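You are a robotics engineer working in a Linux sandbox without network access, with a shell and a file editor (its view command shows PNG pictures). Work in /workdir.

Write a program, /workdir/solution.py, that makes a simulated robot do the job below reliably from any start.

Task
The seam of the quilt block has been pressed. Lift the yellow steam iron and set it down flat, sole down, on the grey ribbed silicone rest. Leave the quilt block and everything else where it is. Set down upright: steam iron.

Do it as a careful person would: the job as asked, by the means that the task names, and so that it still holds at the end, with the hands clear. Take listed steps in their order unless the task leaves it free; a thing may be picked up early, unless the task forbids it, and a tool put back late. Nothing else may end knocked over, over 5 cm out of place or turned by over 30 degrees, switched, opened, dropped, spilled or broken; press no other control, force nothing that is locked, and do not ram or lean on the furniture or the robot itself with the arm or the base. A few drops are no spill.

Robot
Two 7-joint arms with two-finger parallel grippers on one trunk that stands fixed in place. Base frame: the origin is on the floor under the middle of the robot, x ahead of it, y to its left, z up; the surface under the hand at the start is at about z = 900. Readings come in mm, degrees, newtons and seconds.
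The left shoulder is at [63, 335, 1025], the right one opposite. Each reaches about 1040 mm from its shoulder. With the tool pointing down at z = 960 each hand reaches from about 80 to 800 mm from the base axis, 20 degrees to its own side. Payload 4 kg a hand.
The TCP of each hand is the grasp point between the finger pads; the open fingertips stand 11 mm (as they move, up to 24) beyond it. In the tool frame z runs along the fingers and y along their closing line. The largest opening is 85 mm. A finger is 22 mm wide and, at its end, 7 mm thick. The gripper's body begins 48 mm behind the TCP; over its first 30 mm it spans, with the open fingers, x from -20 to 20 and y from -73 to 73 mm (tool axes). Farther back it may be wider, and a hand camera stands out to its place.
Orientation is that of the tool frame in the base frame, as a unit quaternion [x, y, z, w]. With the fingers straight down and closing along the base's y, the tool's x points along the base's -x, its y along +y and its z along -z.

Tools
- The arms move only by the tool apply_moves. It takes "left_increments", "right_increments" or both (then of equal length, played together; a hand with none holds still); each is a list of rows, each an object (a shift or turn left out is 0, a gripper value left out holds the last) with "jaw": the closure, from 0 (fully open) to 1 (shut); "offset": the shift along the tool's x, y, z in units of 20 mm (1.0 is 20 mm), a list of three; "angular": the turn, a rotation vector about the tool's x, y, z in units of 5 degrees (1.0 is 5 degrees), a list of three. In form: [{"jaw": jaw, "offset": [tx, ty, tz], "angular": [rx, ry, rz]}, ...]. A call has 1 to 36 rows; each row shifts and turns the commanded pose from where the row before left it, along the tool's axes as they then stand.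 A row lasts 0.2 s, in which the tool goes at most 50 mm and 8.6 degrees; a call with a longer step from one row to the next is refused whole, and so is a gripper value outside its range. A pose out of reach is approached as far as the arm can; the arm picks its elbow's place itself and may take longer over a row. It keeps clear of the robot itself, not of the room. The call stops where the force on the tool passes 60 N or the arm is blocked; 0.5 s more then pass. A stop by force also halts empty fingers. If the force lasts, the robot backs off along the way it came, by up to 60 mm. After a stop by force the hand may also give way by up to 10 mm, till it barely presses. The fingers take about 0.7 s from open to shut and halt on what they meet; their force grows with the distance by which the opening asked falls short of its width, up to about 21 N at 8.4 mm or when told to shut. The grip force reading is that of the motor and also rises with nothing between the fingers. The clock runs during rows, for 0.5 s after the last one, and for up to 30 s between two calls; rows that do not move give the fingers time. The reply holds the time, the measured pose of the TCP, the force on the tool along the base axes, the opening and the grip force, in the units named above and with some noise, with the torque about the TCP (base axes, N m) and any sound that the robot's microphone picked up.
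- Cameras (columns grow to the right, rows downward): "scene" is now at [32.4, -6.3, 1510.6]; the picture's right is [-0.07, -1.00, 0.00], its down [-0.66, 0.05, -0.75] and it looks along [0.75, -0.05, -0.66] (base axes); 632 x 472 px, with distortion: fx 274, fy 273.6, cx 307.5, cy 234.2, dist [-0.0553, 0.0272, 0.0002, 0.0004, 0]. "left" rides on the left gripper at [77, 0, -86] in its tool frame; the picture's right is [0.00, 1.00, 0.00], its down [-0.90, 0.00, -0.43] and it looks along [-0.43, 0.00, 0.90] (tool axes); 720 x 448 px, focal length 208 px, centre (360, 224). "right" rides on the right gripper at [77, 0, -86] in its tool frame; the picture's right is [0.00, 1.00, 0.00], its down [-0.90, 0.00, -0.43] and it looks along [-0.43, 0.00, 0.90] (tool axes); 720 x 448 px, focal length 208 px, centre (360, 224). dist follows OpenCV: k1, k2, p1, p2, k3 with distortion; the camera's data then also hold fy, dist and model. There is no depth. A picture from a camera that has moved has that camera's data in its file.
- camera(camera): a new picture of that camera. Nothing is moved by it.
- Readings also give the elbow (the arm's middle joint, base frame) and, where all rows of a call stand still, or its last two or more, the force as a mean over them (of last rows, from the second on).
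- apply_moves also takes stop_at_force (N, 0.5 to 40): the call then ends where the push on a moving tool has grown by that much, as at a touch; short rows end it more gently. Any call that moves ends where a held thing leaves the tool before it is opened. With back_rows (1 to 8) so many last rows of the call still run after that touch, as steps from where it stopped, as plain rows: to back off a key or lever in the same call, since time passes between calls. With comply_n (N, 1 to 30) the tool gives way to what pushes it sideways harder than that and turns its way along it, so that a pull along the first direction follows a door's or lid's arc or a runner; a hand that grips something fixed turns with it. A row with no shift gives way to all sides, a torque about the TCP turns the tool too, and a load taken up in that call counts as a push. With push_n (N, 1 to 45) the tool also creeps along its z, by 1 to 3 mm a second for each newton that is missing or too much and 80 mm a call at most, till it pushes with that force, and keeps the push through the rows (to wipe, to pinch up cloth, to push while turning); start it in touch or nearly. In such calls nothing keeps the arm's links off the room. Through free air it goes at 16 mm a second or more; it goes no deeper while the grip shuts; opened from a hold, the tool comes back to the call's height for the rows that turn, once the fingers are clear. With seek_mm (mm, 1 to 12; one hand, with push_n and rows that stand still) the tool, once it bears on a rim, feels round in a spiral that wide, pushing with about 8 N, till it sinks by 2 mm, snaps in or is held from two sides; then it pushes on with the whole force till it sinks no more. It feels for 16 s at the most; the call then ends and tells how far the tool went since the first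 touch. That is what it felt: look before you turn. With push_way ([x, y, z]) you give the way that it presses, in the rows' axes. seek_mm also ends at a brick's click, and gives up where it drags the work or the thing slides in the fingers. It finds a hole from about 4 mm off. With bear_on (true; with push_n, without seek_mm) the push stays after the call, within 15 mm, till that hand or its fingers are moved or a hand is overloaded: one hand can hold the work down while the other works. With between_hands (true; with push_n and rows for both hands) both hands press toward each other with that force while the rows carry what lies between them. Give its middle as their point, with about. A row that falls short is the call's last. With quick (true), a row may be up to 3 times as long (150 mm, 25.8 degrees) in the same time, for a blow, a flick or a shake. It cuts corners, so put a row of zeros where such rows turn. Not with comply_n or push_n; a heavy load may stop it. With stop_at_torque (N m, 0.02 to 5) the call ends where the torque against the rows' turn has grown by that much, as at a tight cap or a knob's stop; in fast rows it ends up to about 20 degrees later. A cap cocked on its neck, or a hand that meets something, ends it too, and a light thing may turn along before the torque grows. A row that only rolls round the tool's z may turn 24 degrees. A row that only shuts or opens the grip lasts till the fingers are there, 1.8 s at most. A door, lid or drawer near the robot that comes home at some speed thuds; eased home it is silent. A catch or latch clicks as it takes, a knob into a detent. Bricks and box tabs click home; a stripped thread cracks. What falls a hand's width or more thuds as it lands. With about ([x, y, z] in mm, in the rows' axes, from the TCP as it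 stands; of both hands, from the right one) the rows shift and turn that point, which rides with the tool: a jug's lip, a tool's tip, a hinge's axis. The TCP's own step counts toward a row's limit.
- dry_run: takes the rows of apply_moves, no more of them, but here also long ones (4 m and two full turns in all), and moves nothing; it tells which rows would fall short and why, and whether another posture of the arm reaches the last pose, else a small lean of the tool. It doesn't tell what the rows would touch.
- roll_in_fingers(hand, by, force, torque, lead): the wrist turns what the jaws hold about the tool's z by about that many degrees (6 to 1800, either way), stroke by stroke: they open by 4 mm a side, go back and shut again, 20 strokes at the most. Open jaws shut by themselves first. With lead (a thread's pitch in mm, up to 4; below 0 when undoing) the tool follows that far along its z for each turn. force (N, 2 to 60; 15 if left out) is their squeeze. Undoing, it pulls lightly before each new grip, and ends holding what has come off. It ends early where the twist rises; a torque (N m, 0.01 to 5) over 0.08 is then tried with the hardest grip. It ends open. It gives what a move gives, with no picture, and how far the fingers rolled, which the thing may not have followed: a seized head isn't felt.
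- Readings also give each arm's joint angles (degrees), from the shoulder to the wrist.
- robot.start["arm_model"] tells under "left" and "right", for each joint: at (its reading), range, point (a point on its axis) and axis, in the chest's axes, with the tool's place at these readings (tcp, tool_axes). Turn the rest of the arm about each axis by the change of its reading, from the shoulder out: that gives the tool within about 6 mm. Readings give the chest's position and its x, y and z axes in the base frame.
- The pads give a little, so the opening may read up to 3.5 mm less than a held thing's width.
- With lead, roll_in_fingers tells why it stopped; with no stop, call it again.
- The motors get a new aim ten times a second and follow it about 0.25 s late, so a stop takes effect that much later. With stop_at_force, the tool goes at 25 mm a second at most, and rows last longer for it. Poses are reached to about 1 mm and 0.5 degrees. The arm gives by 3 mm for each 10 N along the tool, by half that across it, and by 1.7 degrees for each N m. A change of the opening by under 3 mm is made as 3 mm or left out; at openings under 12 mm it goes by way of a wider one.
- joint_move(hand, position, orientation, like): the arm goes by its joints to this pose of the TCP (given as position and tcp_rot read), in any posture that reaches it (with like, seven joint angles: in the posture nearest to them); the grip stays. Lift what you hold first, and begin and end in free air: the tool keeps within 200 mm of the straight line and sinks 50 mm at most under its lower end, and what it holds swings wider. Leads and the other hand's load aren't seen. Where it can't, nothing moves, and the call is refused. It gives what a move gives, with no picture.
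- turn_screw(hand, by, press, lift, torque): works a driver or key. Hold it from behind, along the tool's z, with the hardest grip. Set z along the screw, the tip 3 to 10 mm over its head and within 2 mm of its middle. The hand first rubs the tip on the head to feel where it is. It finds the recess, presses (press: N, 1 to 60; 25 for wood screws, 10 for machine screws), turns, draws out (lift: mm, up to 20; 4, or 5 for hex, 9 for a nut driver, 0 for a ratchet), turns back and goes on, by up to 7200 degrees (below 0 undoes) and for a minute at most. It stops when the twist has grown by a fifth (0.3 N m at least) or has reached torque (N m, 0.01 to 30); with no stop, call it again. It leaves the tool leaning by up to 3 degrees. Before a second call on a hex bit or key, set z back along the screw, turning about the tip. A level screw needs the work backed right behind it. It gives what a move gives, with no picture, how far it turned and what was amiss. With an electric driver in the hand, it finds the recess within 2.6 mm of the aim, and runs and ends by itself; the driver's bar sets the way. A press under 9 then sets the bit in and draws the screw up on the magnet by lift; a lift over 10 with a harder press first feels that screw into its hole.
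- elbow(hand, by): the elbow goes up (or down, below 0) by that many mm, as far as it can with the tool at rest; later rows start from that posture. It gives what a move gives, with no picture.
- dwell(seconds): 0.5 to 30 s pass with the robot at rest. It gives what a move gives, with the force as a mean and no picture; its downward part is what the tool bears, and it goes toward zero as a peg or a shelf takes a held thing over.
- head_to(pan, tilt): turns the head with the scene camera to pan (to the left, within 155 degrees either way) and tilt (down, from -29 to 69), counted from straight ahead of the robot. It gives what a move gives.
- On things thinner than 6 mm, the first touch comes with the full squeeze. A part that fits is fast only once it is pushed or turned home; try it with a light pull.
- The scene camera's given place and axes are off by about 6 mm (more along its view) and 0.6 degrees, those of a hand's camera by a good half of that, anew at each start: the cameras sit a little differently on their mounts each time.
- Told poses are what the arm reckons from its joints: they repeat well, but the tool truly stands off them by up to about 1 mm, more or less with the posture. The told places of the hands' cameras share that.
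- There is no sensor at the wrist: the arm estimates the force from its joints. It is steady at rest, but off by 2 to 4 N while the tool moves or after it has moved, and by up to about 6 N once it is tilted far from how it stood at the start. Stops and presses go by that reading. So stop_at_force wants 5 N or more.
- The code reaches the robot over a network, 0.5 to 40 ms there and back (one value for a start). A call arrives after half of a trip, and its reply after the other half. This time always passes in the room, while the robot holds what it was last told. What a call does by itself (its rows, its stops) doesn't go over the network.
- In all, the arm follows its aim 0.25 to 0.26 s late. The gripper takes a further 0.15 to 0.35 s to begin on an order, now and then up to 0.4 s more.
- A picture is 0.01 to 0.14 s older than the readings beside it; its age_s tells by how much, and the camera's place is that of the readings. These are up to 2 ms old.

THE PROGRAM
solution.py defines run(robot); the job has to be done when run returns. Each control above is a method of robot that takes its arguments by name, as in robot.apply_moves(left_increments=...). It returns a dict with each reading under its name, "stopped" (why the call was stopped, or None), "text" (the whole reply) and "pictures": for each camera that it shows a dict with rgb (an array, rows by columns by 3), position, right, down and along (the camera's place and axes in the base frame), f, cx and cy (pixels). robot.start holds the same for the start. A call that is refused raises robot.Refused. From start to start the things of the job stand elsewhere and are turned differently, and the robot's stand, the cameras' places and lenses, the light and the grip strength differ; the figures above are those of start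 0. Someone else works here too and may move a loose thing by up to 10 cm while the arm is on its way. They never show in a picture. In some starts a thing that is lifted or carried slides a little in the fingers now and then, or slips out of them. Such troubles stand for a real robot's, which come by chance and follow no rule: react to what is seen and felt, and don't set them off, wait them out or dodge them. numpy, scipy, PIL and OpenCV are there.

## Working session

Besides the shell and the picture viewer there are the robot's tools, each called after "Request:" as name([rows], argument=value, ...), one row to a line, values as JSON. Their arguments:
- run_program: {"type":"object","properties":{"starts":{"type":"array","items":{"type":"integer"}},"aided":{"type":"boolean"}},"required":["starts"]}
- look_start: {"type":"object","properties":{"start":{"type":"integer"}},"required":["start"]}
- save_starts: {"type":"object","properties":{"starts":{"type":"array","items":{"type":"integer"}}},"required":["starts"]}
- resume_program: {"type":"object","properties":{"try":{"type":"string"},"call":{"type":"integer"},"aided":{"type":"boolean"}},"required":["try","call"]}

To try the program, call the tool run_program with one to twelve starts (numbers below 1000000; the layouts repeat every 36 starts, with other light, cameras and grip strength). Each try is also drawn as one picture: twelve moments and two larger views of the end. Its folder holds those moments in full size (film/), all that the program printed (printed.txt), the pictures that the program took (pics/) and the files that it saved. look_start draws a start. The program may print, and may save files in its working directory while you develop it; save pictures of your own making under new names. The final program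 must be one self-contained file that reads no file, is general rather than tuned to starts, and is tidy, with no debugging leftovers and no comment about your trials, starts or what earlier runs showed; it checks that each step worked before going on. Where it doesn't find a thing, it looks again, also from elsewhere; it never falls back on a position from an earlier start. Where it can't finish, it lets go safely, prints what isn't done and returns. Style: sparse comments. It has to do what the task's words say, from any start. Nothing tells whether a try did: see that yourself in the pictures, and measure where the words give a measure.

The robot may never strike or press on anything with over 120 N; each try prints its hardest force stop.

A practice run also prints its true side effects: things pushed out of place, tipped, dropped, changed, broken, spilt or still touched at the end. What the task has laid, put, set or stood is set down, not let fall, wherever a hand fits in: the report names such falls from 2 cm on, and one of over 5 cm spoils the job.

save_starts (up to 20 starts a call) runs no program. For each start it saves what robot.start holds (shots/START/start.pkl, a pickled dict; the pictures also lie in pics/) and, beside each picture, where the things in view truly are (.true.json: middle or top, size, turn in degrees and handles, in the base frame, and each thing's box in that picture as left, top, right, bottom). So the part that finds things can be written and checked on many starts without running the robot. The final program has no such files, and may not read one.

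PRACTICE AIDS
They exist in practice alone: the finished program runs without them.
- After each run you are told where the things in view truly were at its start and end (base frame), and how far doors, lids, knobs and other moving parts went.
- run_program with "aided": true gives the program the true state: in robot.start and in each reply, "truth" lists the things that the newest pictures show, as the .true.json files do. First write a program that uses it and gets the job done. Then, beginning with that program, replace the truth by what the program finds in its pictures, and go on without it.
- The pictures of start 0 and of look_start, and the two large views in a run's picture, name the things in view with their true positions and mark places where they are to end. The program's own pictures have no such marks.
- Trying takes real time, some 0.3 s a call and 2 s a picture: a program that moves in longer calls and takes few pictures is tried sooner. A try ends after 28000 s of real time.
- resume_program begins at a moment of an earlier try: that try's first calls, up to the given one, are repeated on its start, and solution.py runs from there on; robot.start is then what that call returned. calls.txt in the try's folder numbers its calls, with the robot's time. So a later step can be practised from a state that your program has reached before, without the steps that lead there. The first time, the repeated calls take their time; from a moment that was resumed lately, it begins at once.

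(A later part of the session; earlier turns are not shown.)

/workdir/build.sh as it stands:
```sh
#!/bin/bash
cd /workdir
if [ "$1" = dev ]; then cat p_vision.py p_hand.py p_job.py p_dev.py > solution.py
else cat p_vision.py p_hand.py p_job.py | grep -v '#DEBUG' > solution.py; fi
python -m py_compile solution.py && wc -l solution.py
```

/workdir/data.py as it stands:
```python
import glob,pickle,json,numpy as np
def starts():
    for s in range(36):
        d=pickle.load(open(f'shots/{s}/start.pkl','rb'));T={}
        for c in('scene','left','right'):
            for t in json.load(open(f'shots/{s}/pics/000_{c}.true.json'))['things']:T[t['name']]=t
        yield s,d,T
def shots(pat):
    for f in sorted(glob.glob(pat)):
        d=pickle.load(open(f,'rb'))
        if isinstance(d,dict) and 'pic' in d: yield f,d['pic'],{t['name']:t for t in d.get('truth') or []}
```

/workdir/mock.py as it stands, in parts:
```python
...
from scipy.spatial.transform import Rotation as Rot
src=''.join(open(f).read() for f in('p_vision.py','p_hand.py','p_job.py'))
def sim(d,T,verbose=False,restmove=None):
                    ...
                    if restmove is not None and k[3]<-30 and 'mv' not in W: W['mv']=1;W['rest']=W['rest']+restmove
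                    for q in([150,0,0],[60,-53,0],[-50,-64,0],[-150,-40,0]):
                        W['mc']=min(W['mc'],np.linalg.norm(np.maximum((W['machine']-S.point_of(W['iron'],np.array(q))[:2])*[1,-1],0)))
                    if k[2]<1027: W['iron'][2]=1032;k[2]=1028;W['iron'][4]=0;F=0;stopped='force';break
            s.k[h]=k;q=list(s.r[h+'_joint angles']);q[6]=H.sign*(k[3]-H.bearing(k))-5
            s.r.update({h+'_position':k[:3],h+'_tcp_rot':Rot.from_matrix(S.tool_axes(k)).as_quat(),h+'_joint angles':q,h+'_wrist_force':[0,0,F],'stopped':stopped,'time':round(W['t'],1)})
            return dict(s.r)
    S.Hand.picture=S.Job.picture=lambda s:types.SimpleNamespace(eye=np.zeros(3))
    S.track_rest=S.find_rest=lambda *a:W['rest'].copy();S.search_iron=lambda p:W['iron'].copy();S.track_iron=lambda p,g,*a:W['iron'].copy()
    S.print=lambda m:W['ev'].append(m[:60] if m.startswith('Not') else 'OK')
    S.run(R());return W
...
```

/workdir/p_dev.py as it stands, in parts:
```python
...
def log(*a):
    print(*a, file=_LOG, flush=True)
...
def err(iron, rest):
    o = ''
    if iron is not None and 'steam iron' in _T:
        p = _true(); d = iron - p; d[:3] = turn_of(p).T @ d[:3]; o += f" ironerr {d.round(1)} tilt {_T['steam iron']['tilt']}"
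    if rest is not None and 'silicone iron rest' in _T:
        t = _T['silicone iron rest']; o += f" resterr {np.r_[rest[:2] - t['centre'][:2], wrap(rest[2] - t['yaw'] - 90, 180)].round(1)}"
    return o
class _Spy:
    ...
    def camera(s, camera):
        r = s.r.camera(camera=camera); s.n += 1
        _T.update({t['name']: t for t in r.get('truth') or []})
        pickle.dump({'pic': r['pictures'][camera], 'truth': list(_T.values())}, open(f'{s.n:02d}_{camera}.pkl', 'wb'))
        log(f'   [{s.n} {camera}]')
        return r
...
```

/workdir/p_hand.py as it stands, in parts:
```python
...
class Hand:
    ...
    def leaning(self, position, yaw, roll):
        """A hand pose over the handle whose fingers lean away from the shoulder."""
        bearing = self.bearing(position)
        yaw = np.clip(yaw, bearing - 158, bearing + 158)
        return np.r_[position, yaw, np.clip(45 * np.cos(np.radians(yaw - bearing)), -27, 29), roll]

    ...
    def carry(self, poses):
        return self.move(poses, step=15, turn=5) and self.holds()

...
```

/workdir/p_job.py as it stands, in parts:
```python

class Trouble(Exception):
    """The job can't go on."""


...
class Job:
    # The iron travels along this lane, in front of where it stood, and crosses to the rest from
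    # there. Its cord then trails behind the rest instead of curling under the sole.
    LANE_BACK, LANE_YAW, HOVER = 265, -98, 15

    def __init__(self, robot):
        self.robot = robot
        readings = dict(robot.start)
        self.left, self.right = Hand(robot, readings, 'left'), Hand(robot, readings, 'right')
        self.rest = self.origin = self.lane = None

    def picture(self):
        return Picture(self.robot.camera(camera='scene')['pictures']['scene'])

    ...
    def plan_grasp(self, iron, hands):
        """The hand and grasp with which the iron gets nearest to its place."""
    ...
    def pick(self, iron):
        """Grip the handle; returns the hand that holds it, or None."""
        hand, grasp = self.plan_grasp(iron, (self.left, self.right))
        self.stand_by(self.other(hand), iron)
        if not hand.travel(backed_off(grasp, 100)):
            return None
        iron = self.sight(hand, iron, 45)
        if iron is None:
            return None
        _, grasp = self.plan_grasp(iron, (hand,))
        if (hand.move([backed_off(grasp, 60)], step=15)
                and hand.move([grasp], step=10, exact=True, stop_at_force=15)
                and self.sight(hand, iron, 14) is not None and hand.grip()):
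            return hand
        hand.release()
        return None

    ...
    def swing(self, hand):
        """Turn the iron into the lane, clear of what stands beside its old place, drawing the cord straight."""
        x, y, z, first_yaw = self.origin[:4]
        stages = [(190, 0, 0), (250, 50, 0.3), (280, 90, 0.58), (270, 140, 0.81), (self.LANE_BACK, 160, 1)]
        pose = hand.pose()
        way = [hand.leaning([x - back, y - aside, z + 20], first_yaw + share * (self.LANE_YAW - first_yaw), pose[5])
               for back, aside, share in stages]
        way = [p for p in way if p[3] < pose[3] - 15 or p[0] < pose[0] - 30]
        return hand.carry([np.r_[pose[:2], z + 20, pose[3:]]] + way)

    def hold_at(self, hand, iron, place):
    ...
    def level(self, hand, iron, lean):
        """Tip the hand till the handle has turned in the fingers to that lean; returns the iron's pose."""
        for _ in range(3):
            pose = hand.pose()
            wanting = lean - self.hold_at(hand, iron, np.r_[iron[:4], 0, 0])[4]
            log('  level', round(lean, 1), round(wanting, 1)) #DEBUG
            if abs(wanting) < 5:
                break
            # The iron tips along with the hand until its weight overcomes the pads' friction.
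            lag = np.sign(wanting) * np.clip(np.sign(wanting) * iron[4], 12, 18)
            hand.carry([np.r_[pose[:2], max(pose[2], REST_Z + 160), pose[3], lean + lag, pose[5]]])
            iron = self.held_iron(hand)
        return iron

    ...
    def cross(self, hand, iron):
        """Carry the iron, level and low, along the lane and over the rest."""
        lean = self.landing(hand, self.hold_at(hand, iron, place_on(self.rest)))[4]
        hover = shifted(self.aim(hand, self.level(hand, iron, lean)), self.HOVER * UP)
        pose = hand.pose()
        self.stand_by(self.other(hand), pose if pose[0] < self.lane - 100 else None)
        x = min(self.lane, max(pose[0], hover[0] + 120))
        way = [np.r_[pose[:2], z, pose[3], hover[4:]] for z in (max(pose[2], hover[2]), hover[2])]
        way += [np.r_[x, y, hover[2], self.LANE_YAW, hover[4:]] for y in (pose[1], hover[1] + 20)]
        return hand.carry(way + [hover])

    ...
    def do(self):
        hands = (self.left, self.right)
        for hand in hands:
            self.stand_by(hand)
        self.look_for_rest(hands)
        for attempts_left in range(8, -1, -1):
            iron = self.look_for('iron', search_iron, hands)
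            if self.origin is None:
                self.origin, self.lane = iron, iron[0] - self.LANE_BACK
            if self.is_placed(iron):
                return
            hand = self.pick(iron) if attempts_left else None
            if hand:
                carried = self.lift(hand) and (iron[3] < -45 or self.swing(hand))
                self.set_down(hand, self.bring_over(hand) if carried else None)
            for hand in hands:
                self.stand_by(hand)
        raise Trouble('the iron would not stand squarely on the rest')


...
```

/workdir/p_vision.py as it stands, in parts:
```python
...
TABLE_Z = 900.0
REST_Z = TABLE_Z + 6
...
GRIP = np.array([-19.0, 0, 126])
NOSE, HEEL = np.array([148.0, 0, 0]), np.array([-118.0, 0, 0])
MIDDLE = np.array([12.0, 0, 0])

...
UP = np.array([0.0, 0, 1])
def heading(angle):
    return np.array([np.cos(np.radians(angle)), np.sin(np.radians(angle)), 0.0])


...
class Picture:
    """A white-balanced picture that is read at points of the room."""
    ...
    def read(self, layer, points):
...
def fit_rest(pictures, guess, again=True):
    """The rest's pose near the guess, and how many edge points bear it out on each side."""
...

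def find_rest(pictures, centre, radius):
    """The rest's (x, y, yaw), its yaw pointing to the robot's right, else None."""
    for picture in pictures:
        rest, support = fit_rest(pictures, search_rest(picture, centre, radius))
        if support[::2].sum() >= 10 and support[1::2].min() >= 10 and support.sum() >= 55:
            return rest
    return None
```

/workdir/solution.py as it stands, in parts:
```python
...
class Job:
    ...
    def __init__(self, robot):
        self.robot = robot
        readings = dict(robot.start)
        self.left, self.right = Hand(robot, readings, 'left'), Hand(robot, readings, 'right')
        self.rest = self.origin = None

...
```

```bash
cd /workdir && python - <<'E'
s=open('p_vision.py').read()
s=s.replace("NOSE, HEEL = np.array([148.0, 0, 0]), np.array([-118.0, 0, 0])\n","")
s=s.replace('''def find_rest(''','''def lies_at(pictures, rest):
    """Whether what shows of the rest's edges beside the iron bears out that it still lies there."""
    seen, support = fit_rest(pictures, rest)
    along, across = (abs((seen - rest)[:2] @ heading(rest[2] + turn)[:2]) for turn in (0, 90))
    log('  lies', round(along), round(across), err(None, rest)) #DEBUG
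    return support[1::2].sum() >= 20 and along < 20 and across < 12 and abs(seen[2] - rest[2]) < 4


def find_rest(''')
open('p_vision.py','w').write(s)
s=open('p_job.py').read()
s=s.replace('''        x, y, z, first_yaw = self.origin[:4]
        stages = [(190, 0, 0), (250, 50, 0.3), (280, 90, 0.58), (270, 140, 0.81), (self.LANE_BACK, 160, 1)]
        pose = hand.pose()
        way = [hand.leaning([x - back, y - aside, z + 20], first_yaw + share * (self.LANE_YAW - first_yaw), pose[5])
               for back, aside, share in stages]
        way = [p for p in way if p[3] < pose[3] - 15 or p[0] < pose[0] - 30]
        return hand.carry([np.r_[pose[:2], z + 20, pose[3:]]] + way)
''','''        x, y, _, yaw = self.origin[:4]
        stages = [(190, 0, 0), (250, 50, 0.3), (280, 90, 0.58), (270, 140, 0.81), (LANE_BACK, 160, 1)]
        pose = hand.pose()
        way = [hand.leaning([x - back, y - aside, SWING_Z], yaw + share * (LANE_YAW - yaw), pose[5])
               for back, aside, share in stages]
        way = [p for p in way if p[3] < pose[3] - 15 or p[0] < pose[0] - 30]
        return hand.carry([np.r_[pose[:2], SWING_Z, pose[3:]]] + way)
''')
a=s.index("    # The iron travels along this lane"); b=s.index("    def __init__(self, robot):\n        self.robot = robot\n        readings")
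s=s[:a]+s[b:]
s=s.replace('''

class Trouble(''','''

# The iron travels low along a lane in front of where it stood, and crosses to the rest from there.
# Its cord then trails behind the rest instead of curling under the sole.
LANE_BACK, LANE_YAW = 265, -98
SWING_Z = TABLE_Z + 168
HOVER = 15 * UP


class Trouble(''')
s=s.replace("self.HOVER * UP","HOVER").replace("self.LANE_YAW","LANE_YAW")
s=s.replace("max(pose[2], REST_Z + 160)","max(pose[2], SWING_Z)")
s=s.replace("self.origin, self.lane = iron, iron[0] - self.LANE_BACK","self.origin = iron")
s=s.replace("self.rest = self.origin = self.lane = None","self.rest = self.origin = None")
s=s.replace('''    def picture(self):
        return Picture(self.robot.camera(camera='scene')''','''    @property
    def lane(self):
        return self.origin[0] - LANE_BACK

    def picture(self):
        return Picture(self.robot.camera(camera='scene')''')
s=s.replace('''        if iron is None:
            return None
        _, grasp = self.plan_grasp(iron, (hand,))
''','''        if iron is None:
            return None
        if np.linalg.norm((iron - self.origin)[:2]) < 25:
            self.origin = iron
        _, grasp = self.plan_grasp(iron, (hand,))
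''')
open('p_job.py','w').write(s)
s=open('mock.py').read()
s=s.replace("S.track_rest=S.find_rest=","S.lies_at=lambda p,r:np.abs(r-W['rest']).max()<12;S.track_rest=S.find_rest=")
open('mock.py','w').write(s)
E
python mock.py | cut -c1-140; ./build.sh dev
```

```text
0 [493.  36. -83.] 49 machine 74 r29/24 -28:short1 OK
1 [395.  35. -82.] 45 machine 74 r29/6 3:short0 OK
2 [361.  33. -99.] 44 machine 74 r29/-0 3:short0 OK
3 [ 420.   32. -105.] 44 machine 76 r29/8 -1:short1 OK
4 [410.  30. -98.] 44 machine 82 r29/12 -5:short1 OK
5 [ 388. -177.  -89.] 47 machine 74 LIMr(558,93,-170) r29/6 3:short0 OK
6 [418. 181. -63.] 49 machine 74 r29/8 -25:short1 OK
7 [389. 142. -88.] 46 machine 74 r29/6 3:short0 OK
8 [418. 327. -98.] 66 machine 74 r29/24 -28:short110 l5/-0 5:short0 OK
9 [380. 218. -94.] 49 machine 76 r29/10 -28:short1 OK
10 [419. 250. -74.] 62 machine 76 r29/8 -28:short55 l24/-0 24:short0 OK
11 [473.  65. -73.] 49 machine 74 r29/24 -27:short1 OK
12 [398.  97. -87.] 43 machine 78 r29/-0 -2:short0 OK
13 [410. 214. -71.] 49 machine 76 r29/8 -28:short1 OK
14 [ 436.   37. -103.] 46 machine 74 r29/24 -1:short1 OK
15 [449.  26. -74.] 48 machine 74 r29/24 -27:short1 OK
16 [398. -47. -88.] 44 machine 74 r29/8 3:short1 OK
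17 [407.  71. -55.] 46 machine 74 r29/8 3:short1 OK
18 [ 462.  257. -100.] 62 machine 76 r29/10 -28:short50 l3/-0 3:short0 OK
19 [ 443.  267. -116.] 70 machine 74 r29/24 -28:short65 l3/0 3:short0 OK
20 [430.  92. -70.] 46 machine 74 r29/6 3:short0 OK
21 [ 475.  211. -103.] 65 machine 74 r29/24 -28:short40 l4/-0 4:short0 OK
22 [469. 108. -89.] 46 machine 76 r29/10 -28:short1 OK
23 [ 390. -138.  -86.] 43 machine 74 r29/6 3:short0 OK
24 [ 385. -123.  -89.] 43 machine 74 r29/6 4:short0 OK
25 [ 347.  210. -111.] 61 machine 78 r29/-0 -28:short0 l10/-0 10:short0 OK
26 [376. 259. -79.] 48 machine 86 r29/-0 -28:short0 OK
27 [450. 157. -99.] 48 machine 74 r29/8 -28:short1 OK
28 [401.  96. -62.] 46 machine 76 r29/8 -1:short1 OK
29 [ 367. -123.  -90.] 42 machine 78 r29/-0 -2:short0 OK
30 [ 364.  221. -112.] 62 machine 78 r29/-0 -28:short0 l7/-0 7:short0 OK
31 [355. 145. -53.] 46 machine 74 r29/-0 3:short0 OK
32 [394.  86. -82.] 44 machine 74 r29/-0 3:short0 OK
33 [411. 211. -84.] 49 machine 74 r29/6 -28:short0 OK
34 [ 484.  195. -101.] 66 machine 80 r29/28 -28:short45 l8/-0 8:short0 OK
35 [441. 184. -75.] 65 machine 74 r29/28 -28:short40 l28/-0 28:short0 OK
777 solution.py
```

Request:
run_program(starts=[36,44,46,55,61,62,71,41], aided=true)

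```text
start 36: the program ran to its end; ended at 124 s after 83 calls; force stops 0; side effects: none; picture: runs/020_start36/film.png
truly, at the start (base frame, mm): steam iron middle [891.0, -90.0, 997.0], turned 52.0 degrees; silicone iron rest middle [493.0, 36.0, 903.0], turned -173.0 degrees; iron heat dial middle [814.0, -187.0, 1073.0], turned to 0.0 degrees (shut 0.0, open 210.0); iron cord middle [669.0, 215.0, 921.0]; checked fabric strip middle [733.0, -332.0, 903.0], its own corners [[688.0, -301.0, 903.0], [688.0, -339.0, 903.0], [779.0, -360.0, 903.0], [778.0, -323.0, 903.0]], 100% lying open; flowered fabric strip middle [735.0, -337.0, 904.0], its own corners [[689.0, -307.0, 904.0], [690.0, -344.0, 904.0], [780.0, -365.0, 903.0], [779.0, -328.0, 903.0]], 100% lying open; dotted fabric strip middle [736.0, -340.0, 906.0], its own corners [[687.0, -316.0, 906.0], [693.0, -352.0, 903.0], [785.0, -363.0, 904.0], [779.0, -326.0, 903.0]], 100% lying open; pale dotted fabric strip middle [733.0, -417.0, 903.0], its own corners [[680.0, -383.0, 903.0], [678.0, -420.0, 903.0], [787.0, -448.0, 903.0], [788.0, -411.0, 903.0]], 100% lying open; pale flowered fabric strip middle [735.0, -421.0, 904.0], its own corners [[678.0, -394.0, 904.0], [681.0, -431.0, 903.0], [792.0, -445.0, 903.0], [789.0, -408.0, 903.0]], 100% lying open
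truly, at the end (base frame, mm): steam iron middle [490.0, 39.0, 977.0], turned -83.0 degrees; silicone iron rest middle [491.0, 40.0, 903.0], turned -173.0 degrees; iron heat dial middle [475.0, 162.0, 1053.0], turned to 0.0 degrees (shut 0.0, open 210.0); iron filler lid middle [502.0, -52.0, 1012.0], turned to -0.0 degrees (shut 0.0, open 88.0); iron cord middle [569.0, 422.0, 920.0]; iron steam button middle [504.0, 13.0, 1042.0], slid to -0.0 (shut 0.0, open 4.0); iron spray button middle [483.0, 11.0, 1042.0], slid to -0.0 (shut 0.0, open 4.0); checked fabric strip middle [733.0, -332.0, 903.0], its own corners [[688.0, -301.0, 903.0], [688.0, -339.0, 903.0], [779.0, -360.0, 903.0], [778.0, -323.0, 903.0]], 100% lying open; flowered fabric strip middle [735.0, -337.0, 904.0], its own corners [[689.0, -307.0, 904.0], [690.0, -344.0, 904.0], [780.0, -365.0, 903.0], [779.0, -328.0, 903.0]], 100% lying open; dotted fabric strip middle [736.0, -340.0, 906.0], its own corners [[687.0, -316.0, 906.0], [693.0, -352.0, 903.0], [785.0, -363.0, 904.0], [779.0, -326.0, 903.0]], 100% lying open; pale dotted fabric strip middle [733.0, -417.0, 903.0], its own corners [[680.0, -383.0, 903.0], [678.0, -420.0, 903.0], [787.0, -448.0, 903.0], [788.0, -411.0, 903.0]], 100% lying open; pale flowered fabric strip middle [735.0, -421.0, 904.0], its own corners [[678.0, -394.0, 904.0], [681.0, -431.0, 903.0], [792.0, -445.0, 903.0], [789.0, -408.0, 903.0]], 100% lying open; plain fabric strip middle [736.0, -425.0, 905.0], its own corners [[678.0, -401.0, 907.0], [682.0, -436.0, 903.0], [794.0, -448.0, 903.0], [790.0, -411.0, 904.0]], 100% lying open; leaf print cotton middle [816.0, 419.0, 912.0], its own corners [[761.0, 376.0, 903.0], [787.0, 305.0, 905.0], [931.0, 403.0, 908.0], [818.0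, 563.0, 900.0]], 52% lying open; dark striped fabric strip middle [733.0, -501.0, 903.0], its own corners [[666.0, -467.0, 903.0], [665.0, -504.0, 903.0], [800.0, -532.0, 904.0], [801.0, -495.0, 904.0]], 100% lying open; iron plug middle [800.0, 558.0, 955.0], turned 0.0 degrees
truly, parts that move: iron heat dial turns from 0 (shut) to 210 (open) degrees: 0 at the start, 0 to 0 on the way, 0 at the end; thread tension dial turns from -90 (shut) to 90 (open) degrees: -0 at the start, -0 to -0 on the way, -0 at the end; iron steam button slides from 0 (shut) to 4 (open) mm: -0 at the start, -0 to -0 on the way, -0 at the end; iron filler lid turns from 0 (shut) to 88 (open) degrees: -0 at the start, -0 to -0 on the way, -0 at the end; bobbin cover slides from 0 (shut) to 45 (open) mm: 0 at the start, 0 to 0 on the way, 0 at the end; iron spray button slides from 0 (shut) to 4 (open) mm: -0 at the start, -0 to -0 on the way, -0 at the end
The iron stands flat on its rest.

start 44: the program ran to its end; ended at 312 s after 195 calls; force stops 0; side effects: none; picture: runs/020_start44/film.png
truly, at the start (base frame, mm): steam iron middle [891.0, -90.0, 997.0], turned 52.0 degrees; silicone iron rest middle [418.0, 327.0, 903.0], turned 172.0 degrees; glue stick cap middle [690.0, -740.0, 982.0], turned -90.0 degrees; glue stick middle [690.0, -740.0, 942.0], turned -90.0 degrees; seam roller middle [723.0, -671.0, 914.0], turned 2.0 degrees; seam allowance ruler middle [723.0, -595.0, 904.0], turned -4.0 degrees; dark leafy fabric strip middle [734.0, -507.0, 905.0], its own corners [[668.0, -471.0, 904.0], [666.0, -507.0, 903.0], [800.0, -539.0, 903.0], [802.0, -502.0, 905.0]], 100% lying open; dark striped fabric strip middle [733.0, -501.0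, 903.0], its own corners [[666.0, -468.0, 903.0], [665.0, -504.0, 903.0], [800.0, -532.0, 904.0], [801.0, -495.0, 904.0]], 100% lying open; plain fabric strip middle [736.0, -425.0, 905.0], its own corners [[678.0, -401.0, 907.0], [682.0, -436.0, 903.0], [794.0, -448.0, 903.0], [790.0, -411.0, 904.0]], 100% lying open; pale flowered fabric strip middle [735.0, -421.0, 904.0], its own corners [[677.0, -394.0, 904.0], [681.0, -431.0, 903.0], [792.0, -446.0, 903.0], [789.0, -408.0, 903.0]], 100% lying open; seam roller wheel middle [785.0, -669.0, 917.0], turned to 5.5 degrees (shut 0.0, open 360.0); pale dotted fabric strip middle [733.0, -417.0, 903.0], its own corners [[679.0, -383.0, 903.0], [678.0, -420.0, 903.0], [787.0, -449.0, 903.0], [788.0, -411.0, 903.0]], 100% lying open; iron cord middle [669.0, 215.0, 921.0]; thread tension dial middle [857.0, -496.0, 1140.0], turned to -0.0 degrees (shut -90.0, open 90.0); presser foot lever middle [874.0, -549.0, 1097.0], turned to 49.4 degrees (shut 0.0, open 50.0); spare bobbin middle [678.0, -887.0, 912.0], turned -90.0 degrees
truly, at the end (base frame, mm): steam iron middle [409.0, 342.0, 981.0], turned -97.0 degrees; silicone iron rest middle [413.0, 328.0, 903.0], turned 173.0 degrees; iron heat dial middle [417.0, 465.0, 1057.0], turned to 0.0 degrees (shut 0.0, open 210.0); iron steam button middle [411.0, 314.0, 1047.0], slid to -0.0 (shut 0.0, open 4.0); iron spray button middle [391.0, 317.0, 1046.0], slid to -0.0 (shut 0.0, open 4.0); iron filler lid middle [396.0, 251.0, 1016.0], turned to -0.0 degrees (shut 0.0, open 88.0); iron cord middle [576.0, 466.0, 925.0]; iron plug middle [800.0, 558.0, 955.0], turned 0.0 degrees
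truly, parts that move: seam roller wheel turns from 0 (shut) to 360 (open) degrees: 5.5 at the start, 5.5 to 5.5 on the way, 5.5 at the end; thread tension dial turns from -90 (shut) to 90 (open) degrees: -0 at the start, -0 to -0 on the way, -0 at the end; presser foot lever turns from 0 (shut) to 50 (open) degrees: 49.4 at the start, 49.4 to 49.4 on the way, 49.4 at the end; iron heat dial turns from 0 (shut) to 210 (open) degrees: 0 at the start, 0 to 0 on the way, 0 at the end; iron steam button slides from 0 (shut) to 4 (open) mm: -0 at the start, -0 to -0 on the way, -0 at the end; iron spray button slides from 0 (shut) to 4 (open) mm: -0 at the start, -0 to -0 on the way, -0 at the end; iron filler lid turns from 0 (shut) to 88 (open) degrees: -0 at the start, -0 to -0 on the way, -0 at the end; bobbin cover slides from 0 (shut) to 45 (open) mm: 0 at the start, 0 to 0 on the way, 0 at the end
Not done: the iron is not confirmed to stand on its rest, because the iron would not stand squarely on the rest.

start 46: the program ran to its end; ended at 110 s after 62 calls; force stops 0; side effects: none; picture: runs/020_start46/film.png
truly, at the start (base frame, mm): steam iron middle [841.0, -90.0, 997.0], turned 52.0 degrees; silicone iron rest middle [419.0, 250.0, 903.0], turned 16.0 degrees; iron heat dial middle [764.0, -187.0, 1073.0], turned to 0.0 degrees (shut 0.0, open 210.0); checked fabric strip middle [683.0, -332.0, 903.0], its own corners [[638.0, -301.0, 903.0], [638.0, -339.0, 903.0], [729.0, -360.0, 903.0], [728.0, -323.0, 903.0]], 100% lying open; flowered fabric strip middle [684.0, -337.0, 904.0], its own corners [[639.0, -307.0, 904.0], [640.0, -344.0, 904.0], [730.0, -365.0, 903.0], [729.0, -328.0, 903.0]], 100% lying open; dotted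 fabric strip middle [686.0, -340.0, 906.0], its own corners [[637.0, -317.0, 906.0], [642.0, -352.0, 903.0], [735.0, -363.0, 904.0], [729.0, -326.0, 903.0]], 100% lying open; iron steam button middle [850.0, -62.0, 1063.0], slid to -0.0 (shut 0.0, open 4.0); iron cord middle [619.0, 215.0, 921.0]; pale dotted fabric strip middle [683.0, -417.0, 903.0], its own corners [[629.0, -383.0, 903.0], [628.0, -420.0, 903.0], [737.0, -449.0, 903.0], [738.0, -411.0, 903.0]], 100% lying open; pale flowered fabric strip middle [685.0, -421.0, 904.0], its own corners [[627.0, -394.0, 904.0], [631.0, -431.0, 903.0], [742.0, -446.0, 903.0], [739.0, -408.0, 903.0]], 100% lying open; iron spray button middle [866.0, -75.0, 1063.0], slid to -0.0 (shut 0.0, open 4.0); plain fabric strip middle [686.0, -425.0, 905.0], its own corners [[628.0, -401.0, 907.0], [632.0, -436.0, 903.0], [744.0, -448.0, 903.0], [740.0, -411.0, 904.0]], 100% lying open
truly, at the end (base frame, mm): steam iron middle [417.0, 259.0, 977.0], turned -74.0 degrees; silicone iron rest middle [419.0, 250.0, 903.0], turned 16.0 degrees; iron heat dial middle [382.0, 377.0, 1053.0], turned to 0.0 degrees (shut 0.0, open 210.0); iron filler lid middle [442.0, 171.0, 1012.0], turned to -0.0 degrees (shut 0.0, open 88.0); iron cord middle [549.0, 457.0, 923.0]; iron steam button middle [435.0, 235.0, 1042.0], slid to -0.0 (shut 0.0, open 4.0); iron spray button middle [414.0, 229.0, 1042.0], slid to -0.0 (shut 0.0, open 4.0); sewn centre patches middle [833.0, -31.0, 926.0], its own corners [[799.0, -5.0, 926.0], [810.0, -68.0, 926.0], [867.0, -58.0, 926.0], [857.0, 5.0, 926.0]], 100% lying open; started quilt block middle [852.0, -41.0, 926.0], its own corners [[750.0, 33.0, 926.0], [779.0, -143.0, 926.0], [954.0, -114.0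, 930.0], [925.0, 61.0, 926.0]], 100% lying open; sewn leaf patch middle [876.0, -25.0, 926.0], its own corners [[858.0, 5.0, 926.0], [868.0, -58.0, 926.0], [894.0, -54.0, 926.0], [884.0, 9.0, 926.0]], 100% lying open; iron plug middle [750.0, 558.0, 955.0], turned 0.0 degrees; pressing board middle [884.0, 40.0, 914.0], turned -91.0 degrees; leaf print cotton middle [766.0, 419.0, 912.0], its own corners [[711.0, 376.0, 903.0], [737.0, 305.0, 905.0], [881.0, 403.0, 908.0], [768.0, 563.0, 900.0]], 52% lying open; checked fabric strip middle [683.0, -332.0, 903.0], its own corners [[638.0, -301.0, 903.0], [638.0, -339.0, 903.0], [729.0, -360.0, 903.0], [728.0, -323.0, 903.0]], 100% lying open; flowered fabric strip middle [684.0, -337.0, 904.0], its own corners [[639.0, -307.0, 904.0], [640.0, -344.0, 904.0], [730.0, -365.0, 903.0], [729.0, -328.0, 903.0]], 100% lying open; dotted fabric strip middle [686.0, -340.0, 906.0], its own corners [[637.0, -317.0, 906.0], [642.0, -352.0, 903.0], [735.0, -363.0, 904.0], [729.0, -326.0, 903.0]], 100% lying open
truly, parts that move: iron heat dial turns from 0 (shut) to 210 (open) degrees: 0 at the start, 0 to 0 on the way, 0 at the end; iron steam button slides from 0 (shut) to 4 (open) mm: -0 at the start, -0 to -0 on the way, -0 at the end; iron spray button slides from 0 (shut) to 4 (open) mm: -0 at the start, -0 to -0 on the way, -0 at the end; thread tension dial turns from -90 (shut) to 90 (open) degrees: -0 at the start, -0 to -0 on the way, -0 at the end; presser foot lever turns from 0 (shut) to 50 (open) degrees: 49.4 at the start, 49.4 to 49.4 on the way, 49.4 at the end; iron filler lid turns from 0 (shut) to 88 (open) degrees: -0 at the start, -0 to -0 on the way, -0 at the end; bobbin cover slides from 0 (shut) to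 45 (open) mm: 0 at the start, 0 to 0 on the way, 0 at the end
The iron stands flat on its rest.

start 55: the program ran to its end; ended at 125 s after 66 calls; force stops 0; side effects: none; picture: runs/020_start55/film.png
truly, at the start (base frame, mm): steam iron middle [891.0, -90.0, 997.0], turned 52.0 degrees; silicone iron rest middle [443.0, 267.0, 903.0], turned -26.0 degrees; iron cord middle [669.0, 215.0, 921.0]
truly, at the end (base frame, mm): steam iron middle [446.0, 275.0, 977.0], turned -116.0 degrees; silicone iron rest middle [443.0, 267.0, 903.0], turned -26.0 degrees; iron heat dial middle [499.0, 386.0, 1053.0], turned to 0.0 degrees (shut 0.0, open 210.0); iron spray button middle [424.0, 255.0, 1042.0], slid to -0.0 (shut 0.0, open 4.0); iron steam button middle [443.0, 246.0, 1042.0], slid to -0.0 (shut 0.0, open 4.0); iron filler lid middle [406.0, 192.0, 1012.0], turned to -0.0 degrees (shut 0.0, open 88.0); iron cord middle [615.0, 532.0, 916.0]
truly, parts that move: thread tension dial turns from -90 (shut) to 90 (open) degrees: -0 at the start, -0 to -0 on the way, -0 at the end; iron heat dial turns from 0 (shut) to 210 (open) degrees: 0 at the start, 0 to 0 on the way, 0 at the end; iron steam button slides from 0 (shut) to 4 (open) mm: -0 at the start, -0 to -0 on the way, -0 at the end; iron spray button slides from 0 (shut) to 4 (open) mm: -0 at the start, -0 to -0 on the way, -0 at the end; iron filler lid turns from 0 (shut) to 88 (open) degrees: -0 at the start, -0 to -0 on the way, -0 at the end; bobbin cover slides from 0 (shut) to 45 (open) mm: 0 at the start, 0 to 0 on the way, 0 at the end
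The iron stands flat on its rest.

start 61: the program ran to its end; ended at 81 s after 47 calls; force stops 0; side effects: none; picture: runs/020_start61/film.png
truly, at the start (base frame, mm): steam iron middle [791.0, -90.0, 997.0], turned 52.0 degrees; silicone iron rest middle [347.0, 210.0, 903.0], turned -21.0 degrees; iron cord middle [569.0, 215.0, 921.0]; checked fabric strip middle [633.0, -332.0, 903.0], its own corners [[588.0, -301.0, 903.0], [588.0, -339.0, 903.0], [679.0, -360.0, 903.0], [678.0, -323.0, 903.0]], 100% lying open; flowered fabric strip middle [634.0, -337.0, 904.0], its own corners [[589.0, -307.0, 904.0], [590.0, -344.0, 904.0], [680.0, -365.0, 903.0], [679.0, -328.0, 903.0]], 100% lying open; iron steam button middle [800.0, -62.0, 1063.0], slid to -0.0 (shut 0.0, open 4.0); dotted fabric strip middle [636.0, -340.0, 906.0], its own corners [[587.0, -317.0, 906.0], [592.0, -352.0, 903.0], [685.0, -363.0, 904.0], [679.0, -326.0, 903.0]], 100% lying open
truly, at the end (base frame, mm): steam iron middle [501.0, 169.0, 980.0], turned -98.0 degrees; silicone iron rest middle [299.0, 240.0, 903.0], turned 2.0 degrees; iron steam button middle [499.0, 139.0, 1045.0], slid to -0.0 (shut 0.0, open 4.0); iron spray button middle [478.0, 142.0, 1042.0], slid to -0.0 (shut 0.0, open 4.0); iron filler lid middle [483.0, 78.0, 1011.0], turned to -0.0 degrees (shut 0.0, open 88.0); iron heat dial middle [509.0, 290.0, 1061.0], turned to 0.0 degrees (shut 0.0, open 210.0); iron cord middle [540.0, 413.0, 922.0]; leaf print cotton middle [716.0, 419.0, 912.0], its own corners [[661.0, 376.0, 903.0], [687.0, 305.0, 905.0], [831.0, 403.0, 908.0], [718.0, 563.0, 900.0]], 52% lying open; iron plug middle [700.0, 558.0, 955.0], turned 0.0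 degrees; sewn centre patches middle [784.0, -31.0, 926.0], its own corners [[750.0, -4.0, 926.0], [760.0, -67.0, 926.0], [818.0, -58.0, 926.0], [807.0, 5.0, 926.0]], 100% lying open; started quilt block middle [802.0, -41.0, 926.0], its own corners [[700.0, 33.0, 926.0], [729.0, -143.0, 926.0], [904.0, -114.0, 930.0], [876.0, 62.0, 926.0]], 100% lying open; pressing board middle [834.0, 40.0, 914.0], turned -91.0 degrees; sewn leaf patch middle [826.0, -24.0, 926.0], its own corners [[808.0, 5.0, 926.0], [819.0, -58.0, 926.0], [844.0, -54.0, 926.0], [834.0, 9.0, 926.0]], 100% lying open
truly, parts that move: iron steam button slides from 0 (shut) to 4 (open) mm: -0 at the start, -0 to -0 on the way, -0 at the end; thread tension dial turns from -90 (shut) to 90 (open) degrees: -0 at the start, -0 to -0 on the way, -0 at the end; presser foot lever turns from 0 (shut) to 50 (open) degrees: 49.4 at the start, 49.4 to 49.4 on the way, 49.4 at the end; iron heat dial turns from 0 (shut) to 210 (open) degrees: 0 at the start, 0 to 0 on the way, 0 at the end; iron spray button slides from 0 (shut) to 4 (open) mm: -0 at the start, -0 to -0 on the way, -0 at the end; iron filler lid turns from 0 (shut) to 88 (open) degrees: -0 at the start, -0 to -0 on the way, -0 at the end; bobbin cover slides from 0 (shut) to 45 (open) mm: 0 at the start, 0 to 0 on the way, 0 at the end
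Not done: the iron is not confirmed to stand on its rest, because the rest is nowhere to be seen.

start 62: the program ran to its end; ended at 111 s after 54 calls; force stops 0; side effects: none; picture: runs/020_start62/film.png
truly, at the start (base frame, mm): steam iron middle [791.0, -40.0, 997.0], turned 52.0 degrees; silicone iron rest middle [376.0, 259.0, 903.0], turned 11.0 degrees; iron cord middle [569.0, 265.0, 921.0]; iron heat dial middle [714.0, -137.0, 1073.0], turned to 0.0 degrees (shut 0.0, open 210.0); checked fabric strip middle [633.0, -282.0, 903.0], its own corners [[588.0, -251.0, 903.0], [588.0, -289.0, 903.0], [679.0, -310.0, 903.0], [678.0, -273.0, 903.0]], 100% lying open; flowered fabric strip middle [634.0, -287.0, 904.0], its own corners [[589.0, -257.0, 904.0], [590.0, -294.0, 904.0], [680.0, -315.0, 903.0], [679.0, -278.0, 903.0]], 100% lying open; dotted fabric strip middle [636.0, -290.0, 906.0], its own corners [[587.0, -267.0, 906.0], [592.0, -302.0, 903.0], [685.0, -313.0, 904.0], [679.0, -276.0, 903.0]], 100% lying open
truly, at the end (base frame, mm): steam iron middle [375.0, 268.0, 977.0], turned -79.0 degrees; silicone iron rest middle [375.0, 259.0, 903.0], turned 11.0 degrees; iron heat dial middle [352.0, 390.0, 1053.0], turned to 0.0 degrees (shut 0.0, open 210.0); iron filler lid middle [393.0, 178.0, 1012.0], turned to -0.0 degrees (shut 0.0, open 88.0); iron cord middle [502.0, 463.0, 925.0]; iron steam button middle [391.0, 243.0, 1042.0], slid to -0.0 (shut 0.0, open 4.0); iron spray button middle [370.0, 239.0, 1042.0], slid to -0.0 (shut 0.0, open 4.0); sewn centre patches middle [783.0, 19.0, 926.0], its own corners [[749.0, 45.0, 926.0], [760.0, -17.0, 926.0], [817.0, -8.0, 926.0], [807.0, 55.0, 926.0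]], 100% lying open; iron plug middle [700.0, 608.0, 955.0], turned 0.0 degrees; started quilt block middle [802.0, 9.0, 926.0], its own corners [[700.0, 83.0, 926.0], [729.0, -93.0, 926.0], [904.0, -64.0, 930.0], [875.0, 112.0, 926.0]], 100% lying open; sewn leaf patch middle [826.0, 26.0, 926.0], its own corners [[808.0, 55.0, 926.0], [818.0, -8.0, 926.0], [844.0, -4.0, 926.0], [833.0, 59.0, 926.0]], 100% lying open; leaf print cotton middle [716.0, 469.0, 912.0], its own corners [[661.0, 426.0, 903.0], [687.0, 355.0, 905.0], [831.0, 453.0, 908.0], [718.0, 613.0, 900.0]], 52% lying open; pressing board middle [834.0, 90.0, 914.0], turned -91.0 degrees; checked fabric strip middle [603.0, -320.0, 903.0], its own corners [[550.0, -332.0, 903.0], [577.0, -358.0, 903.0], [655.0, -308.0, 903.0], [628.0, -282.0, 903.0]], 100% lying open; flowered fabric strip middle [612.0, -326.0, 907.0], its own corners [[564.0, -350.0, 904.0], [591.0, -365.0, 904.0], [660.0, -305.0, 903.0], [629.0, -285.0, 903.0]], 100% lying open; dotted fabric strip middle [619.0, -332.0, 910.0], its own corners [[579.0, -368.0, 913.0], [597.0, -365.0, 903.0], [661.0, -300.0, 903.0], [627.0, -289.0, 904.0]], 95% lying open
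truly, parts that move: iron heat dial turns from 0 (shut) to 210 (open) degrees: 0 at the start, 0 to 0 on the way, 0 at the end; thread tension dial turns from -90 (shut) to 90 (open) degrees: -0 at the start, -0 to -0 on the way, -0 at the end; presser foot lever turns from 0 (shut) to 50 (open) degrees: 49.4 at the start, 49.4 to 49.4 on the way, 49.4 at the end; iron steam button slides from 0 (shut) to 4 (open) mm: -0 at the start, -0 to -0 on the way, -0 at the end; iron spray button slides from 0 (shut) to 4 (open) mm: -0 at the start, -0 to -0 on the way, -0 at the end; iron filler lid turns from 0 (shut) to 88 (open) degrees: -0 at the start, -0 to -0 on the way, -0 at the end; bobbin cover slides from 0 (shut) to 45 (open) mm: 0 at the start, 0 to 0 on the way, 0 at the end; needle bar slides from 0 (shut) to 24 (open) mm: 0.1 at the start, 0.1 to 0.1 on the way, 0.1 at the end
The iron stands flat on its rest.

start 71: the program ran to its end; ended at 129 s after 67 calls; force stops 0; side effects: none; picture: runs/020_start71/film.png
truly, at the start (base frame, mm): steam iron middle [891.0, -90.0, 997.0], turned 52.0 degrees; silicone iron rest middle [441.0, 184.0, 903.0], turned 15.0 degrees; iron cord middle [669.0, 215.0, 921.0]
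truly, at the end (base frame, mm): steam iron middle [371.0, 146.0, 975.0], turned -75.0 degrees; silicone iron rest middle [441.0, 184.0, 903.0], turned 15.0 degrees; iron heat dial middle [332.0, 264.0, 1051.0], turned to 0.0 degrees (shut 0.0, open 210.0); iron steam button middle [382.0, 121.0, 1042.0], slid to -0.0 (shut 0.0, open 4.0); iron spray button middle [361.0, 116.0, 1040.0], slid to -0.0 (shut 0.0, open 4.0); iron filler lid middle [391.0, 57.0, 1011.0], turned to -0.0 degrees (shut 0.0, open 88.0); iron cord middle [536.0, 510.0, 918.0]
truly, parts that move: thread tension dial turns from -90 (shut) to 90 (open) degrees: -0 at the start, -0 to -0 on the way, -0 at the end; iron heat dial turns from 0 (shut) to 210 (open) degrees: 0 at the start, 0 to 0 on the way, 0 at the end; iron steam button slides from 0 (shut) to 4 (open) mm: -0 at the start, -0 to -0 on the way, -0 at the end; iron spray button slides from 0 (shut) to 4 (open) mm: -0 at the start, -0 to -0 on the way, -0 at the end; iron filler lid turns from 0 (shut) to 88 (open) degrees: -0 at the start, -0 to -0 on the way, -0 at the end; bobbin cover slides from 0 (shut) to 45 (open) mm: 0 at the start, 0 to 0 on the way, 0 at the end
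Not done: the iron is not confirmed to stand on its rest, because the rest is nowhere to be seen.

start 41: the program ran to its end; ended at 73 s after 35 calls; force stops 0; side effects: none; picture: runs/020_start41/film.png
truly, at the start (base frame, mm): steam iron middle [841.0, -140.0, 997.0], turned 52.0 degrees; silicone iron rest middle [388.0, -177.0, 903.0], turned 1.0 degrees; iron cord middle [619.0, 165.0, 921.0]
truly, at the end (base frame, mm): steam iron middle [387.0, -164.0, 977.0], turned -89.0 degrees; silicone iron rest middle [388.0, -177.0, 903.0], turned 1.0 degrees; iron heat dial middle [385.0, -40.0, 1053.0], turned to 0.0 degrees (shut 0.0, open 210.0); iron filler lid middle [390.0, -256.0, 1012.0], turned to -0.0 degrees (shut 0.0, open 88.0); iron steam button middle [399.0, -191.0, 1042.0], slid to -0.0 (shut 0.0, open 4.0); iron spray button middle [378.0, -192.0, 1042.0], slid to -0.0 (shut 0.0, open 4.0); iron cord middle [573.0, 295.0, 917.0]; pale dotted fabric strip middle [683.0, -467.0, 903.0], its own corners [[629.0, -433.0, 903.0], [628.0, -470.0, 903.0], [737.0, -499.0, 903.0], [738.0, -461.0, 903.0]], 100% lying open; plain fabric strip middle [686.0, -475.0, 905.0], its own corners [[628.0, -451.0, 907.0], [632.0, -486.0, 903.0], [744.0, -498.0, 903.0], [740.0, -461.0, 904.0]], 100% lying open; pale flowered fabric strip middle [685.0, -471.0, 904.0], its own corners [[627.0, -444.0, 904.0], [631.0, -481.0, 903.0], [742.0, -496.0, 903.0], [739.0, -458.0, 903.0]], 100% lying open; dotted fabric strip middle [686.0, -390.0, 906.0], its own corners [[637.0, -367.0, 906.0], [642.0, -402.0, 903.0], [735.0, -413.0, 904.0], [729.0, -376.0, 903.0]], 100% lying open; flowered fabric strip middle [684.0, -387.0, 904.0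], its own corners [[639.0, -357.0, 904.0], [640.0, -394.0, 904.0], [730.0, -415.0, 903.0], [729.0, -378.0, 903.0]], 100% lying open; checked fabric strip middle [683.0, -382.0, 903.0], its own corners [[638.0, -351.0, 903.0], [638.0, -389.0, 903.0], [729.0, -410.0, 903.0], [728.0, -373.0, 903.0]], 100% lying open; dark striped fabric strip middle [683.0, -551.0, 903.0], its own corners [[616.0, -518.0, 903.0], [615.0, -554.0, 903.0], [750.0, -582.0, 904.0], [751.0, -545.0, 904.0]], 100% lying open; dark leafy fabric strip middle [684.0, -557.0, 905.0], its own corners [[618.0, -521.0, 904.0], [616.0, -557.0, 903.0], [750.0, -588.0, 903.0], [752.0, -552.0, 905.0]], 100% lying open; thread tension dial middle [807.0, -546.0, 1140.0], turned to -0.0 degrees (shut -90.0, open 90.0)
truly, parts that move: iron heat dial turns from 0 (shut) to 210 (open) degrees: 0 at the start, 0 to 0 on the way, 0 at the end; thread tension dial turns from -90 (shut) to 90 (open) degrees: -0 at the start, -0 to -0 on the way, -0 at the end; presser foot lever turns from 0 (shut) to 50 (open) degrees: 49.4 at the start, 49.4 to 49.4 on the way, 49.4 at the end; needle bar slides from 0 (shut) to 24 (open) mm: 0.1 at the start, 0.1 to 0.1 on the way, 0.1 at the end; iron steam button slides from 0 (shut) to 4 (open) mm: -0 at the start, -0 to -0 on the way, -0 at the end; iron spray button slides from 0 (shut) to 4 (open) mm: -0 at the start, -0 to -0 on the way, -0 at the end; iron filler lid turns from 0 (shut) to 88 (open) degrees: -0 at the start, -0 to -0 on the way, -0 at the end; bobbin cover slides from 0 (shut) to 45 (open) mm: 0 at the start, 0 to 0 on the way, 0 at the end
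The iron stands flat on its rest.
```

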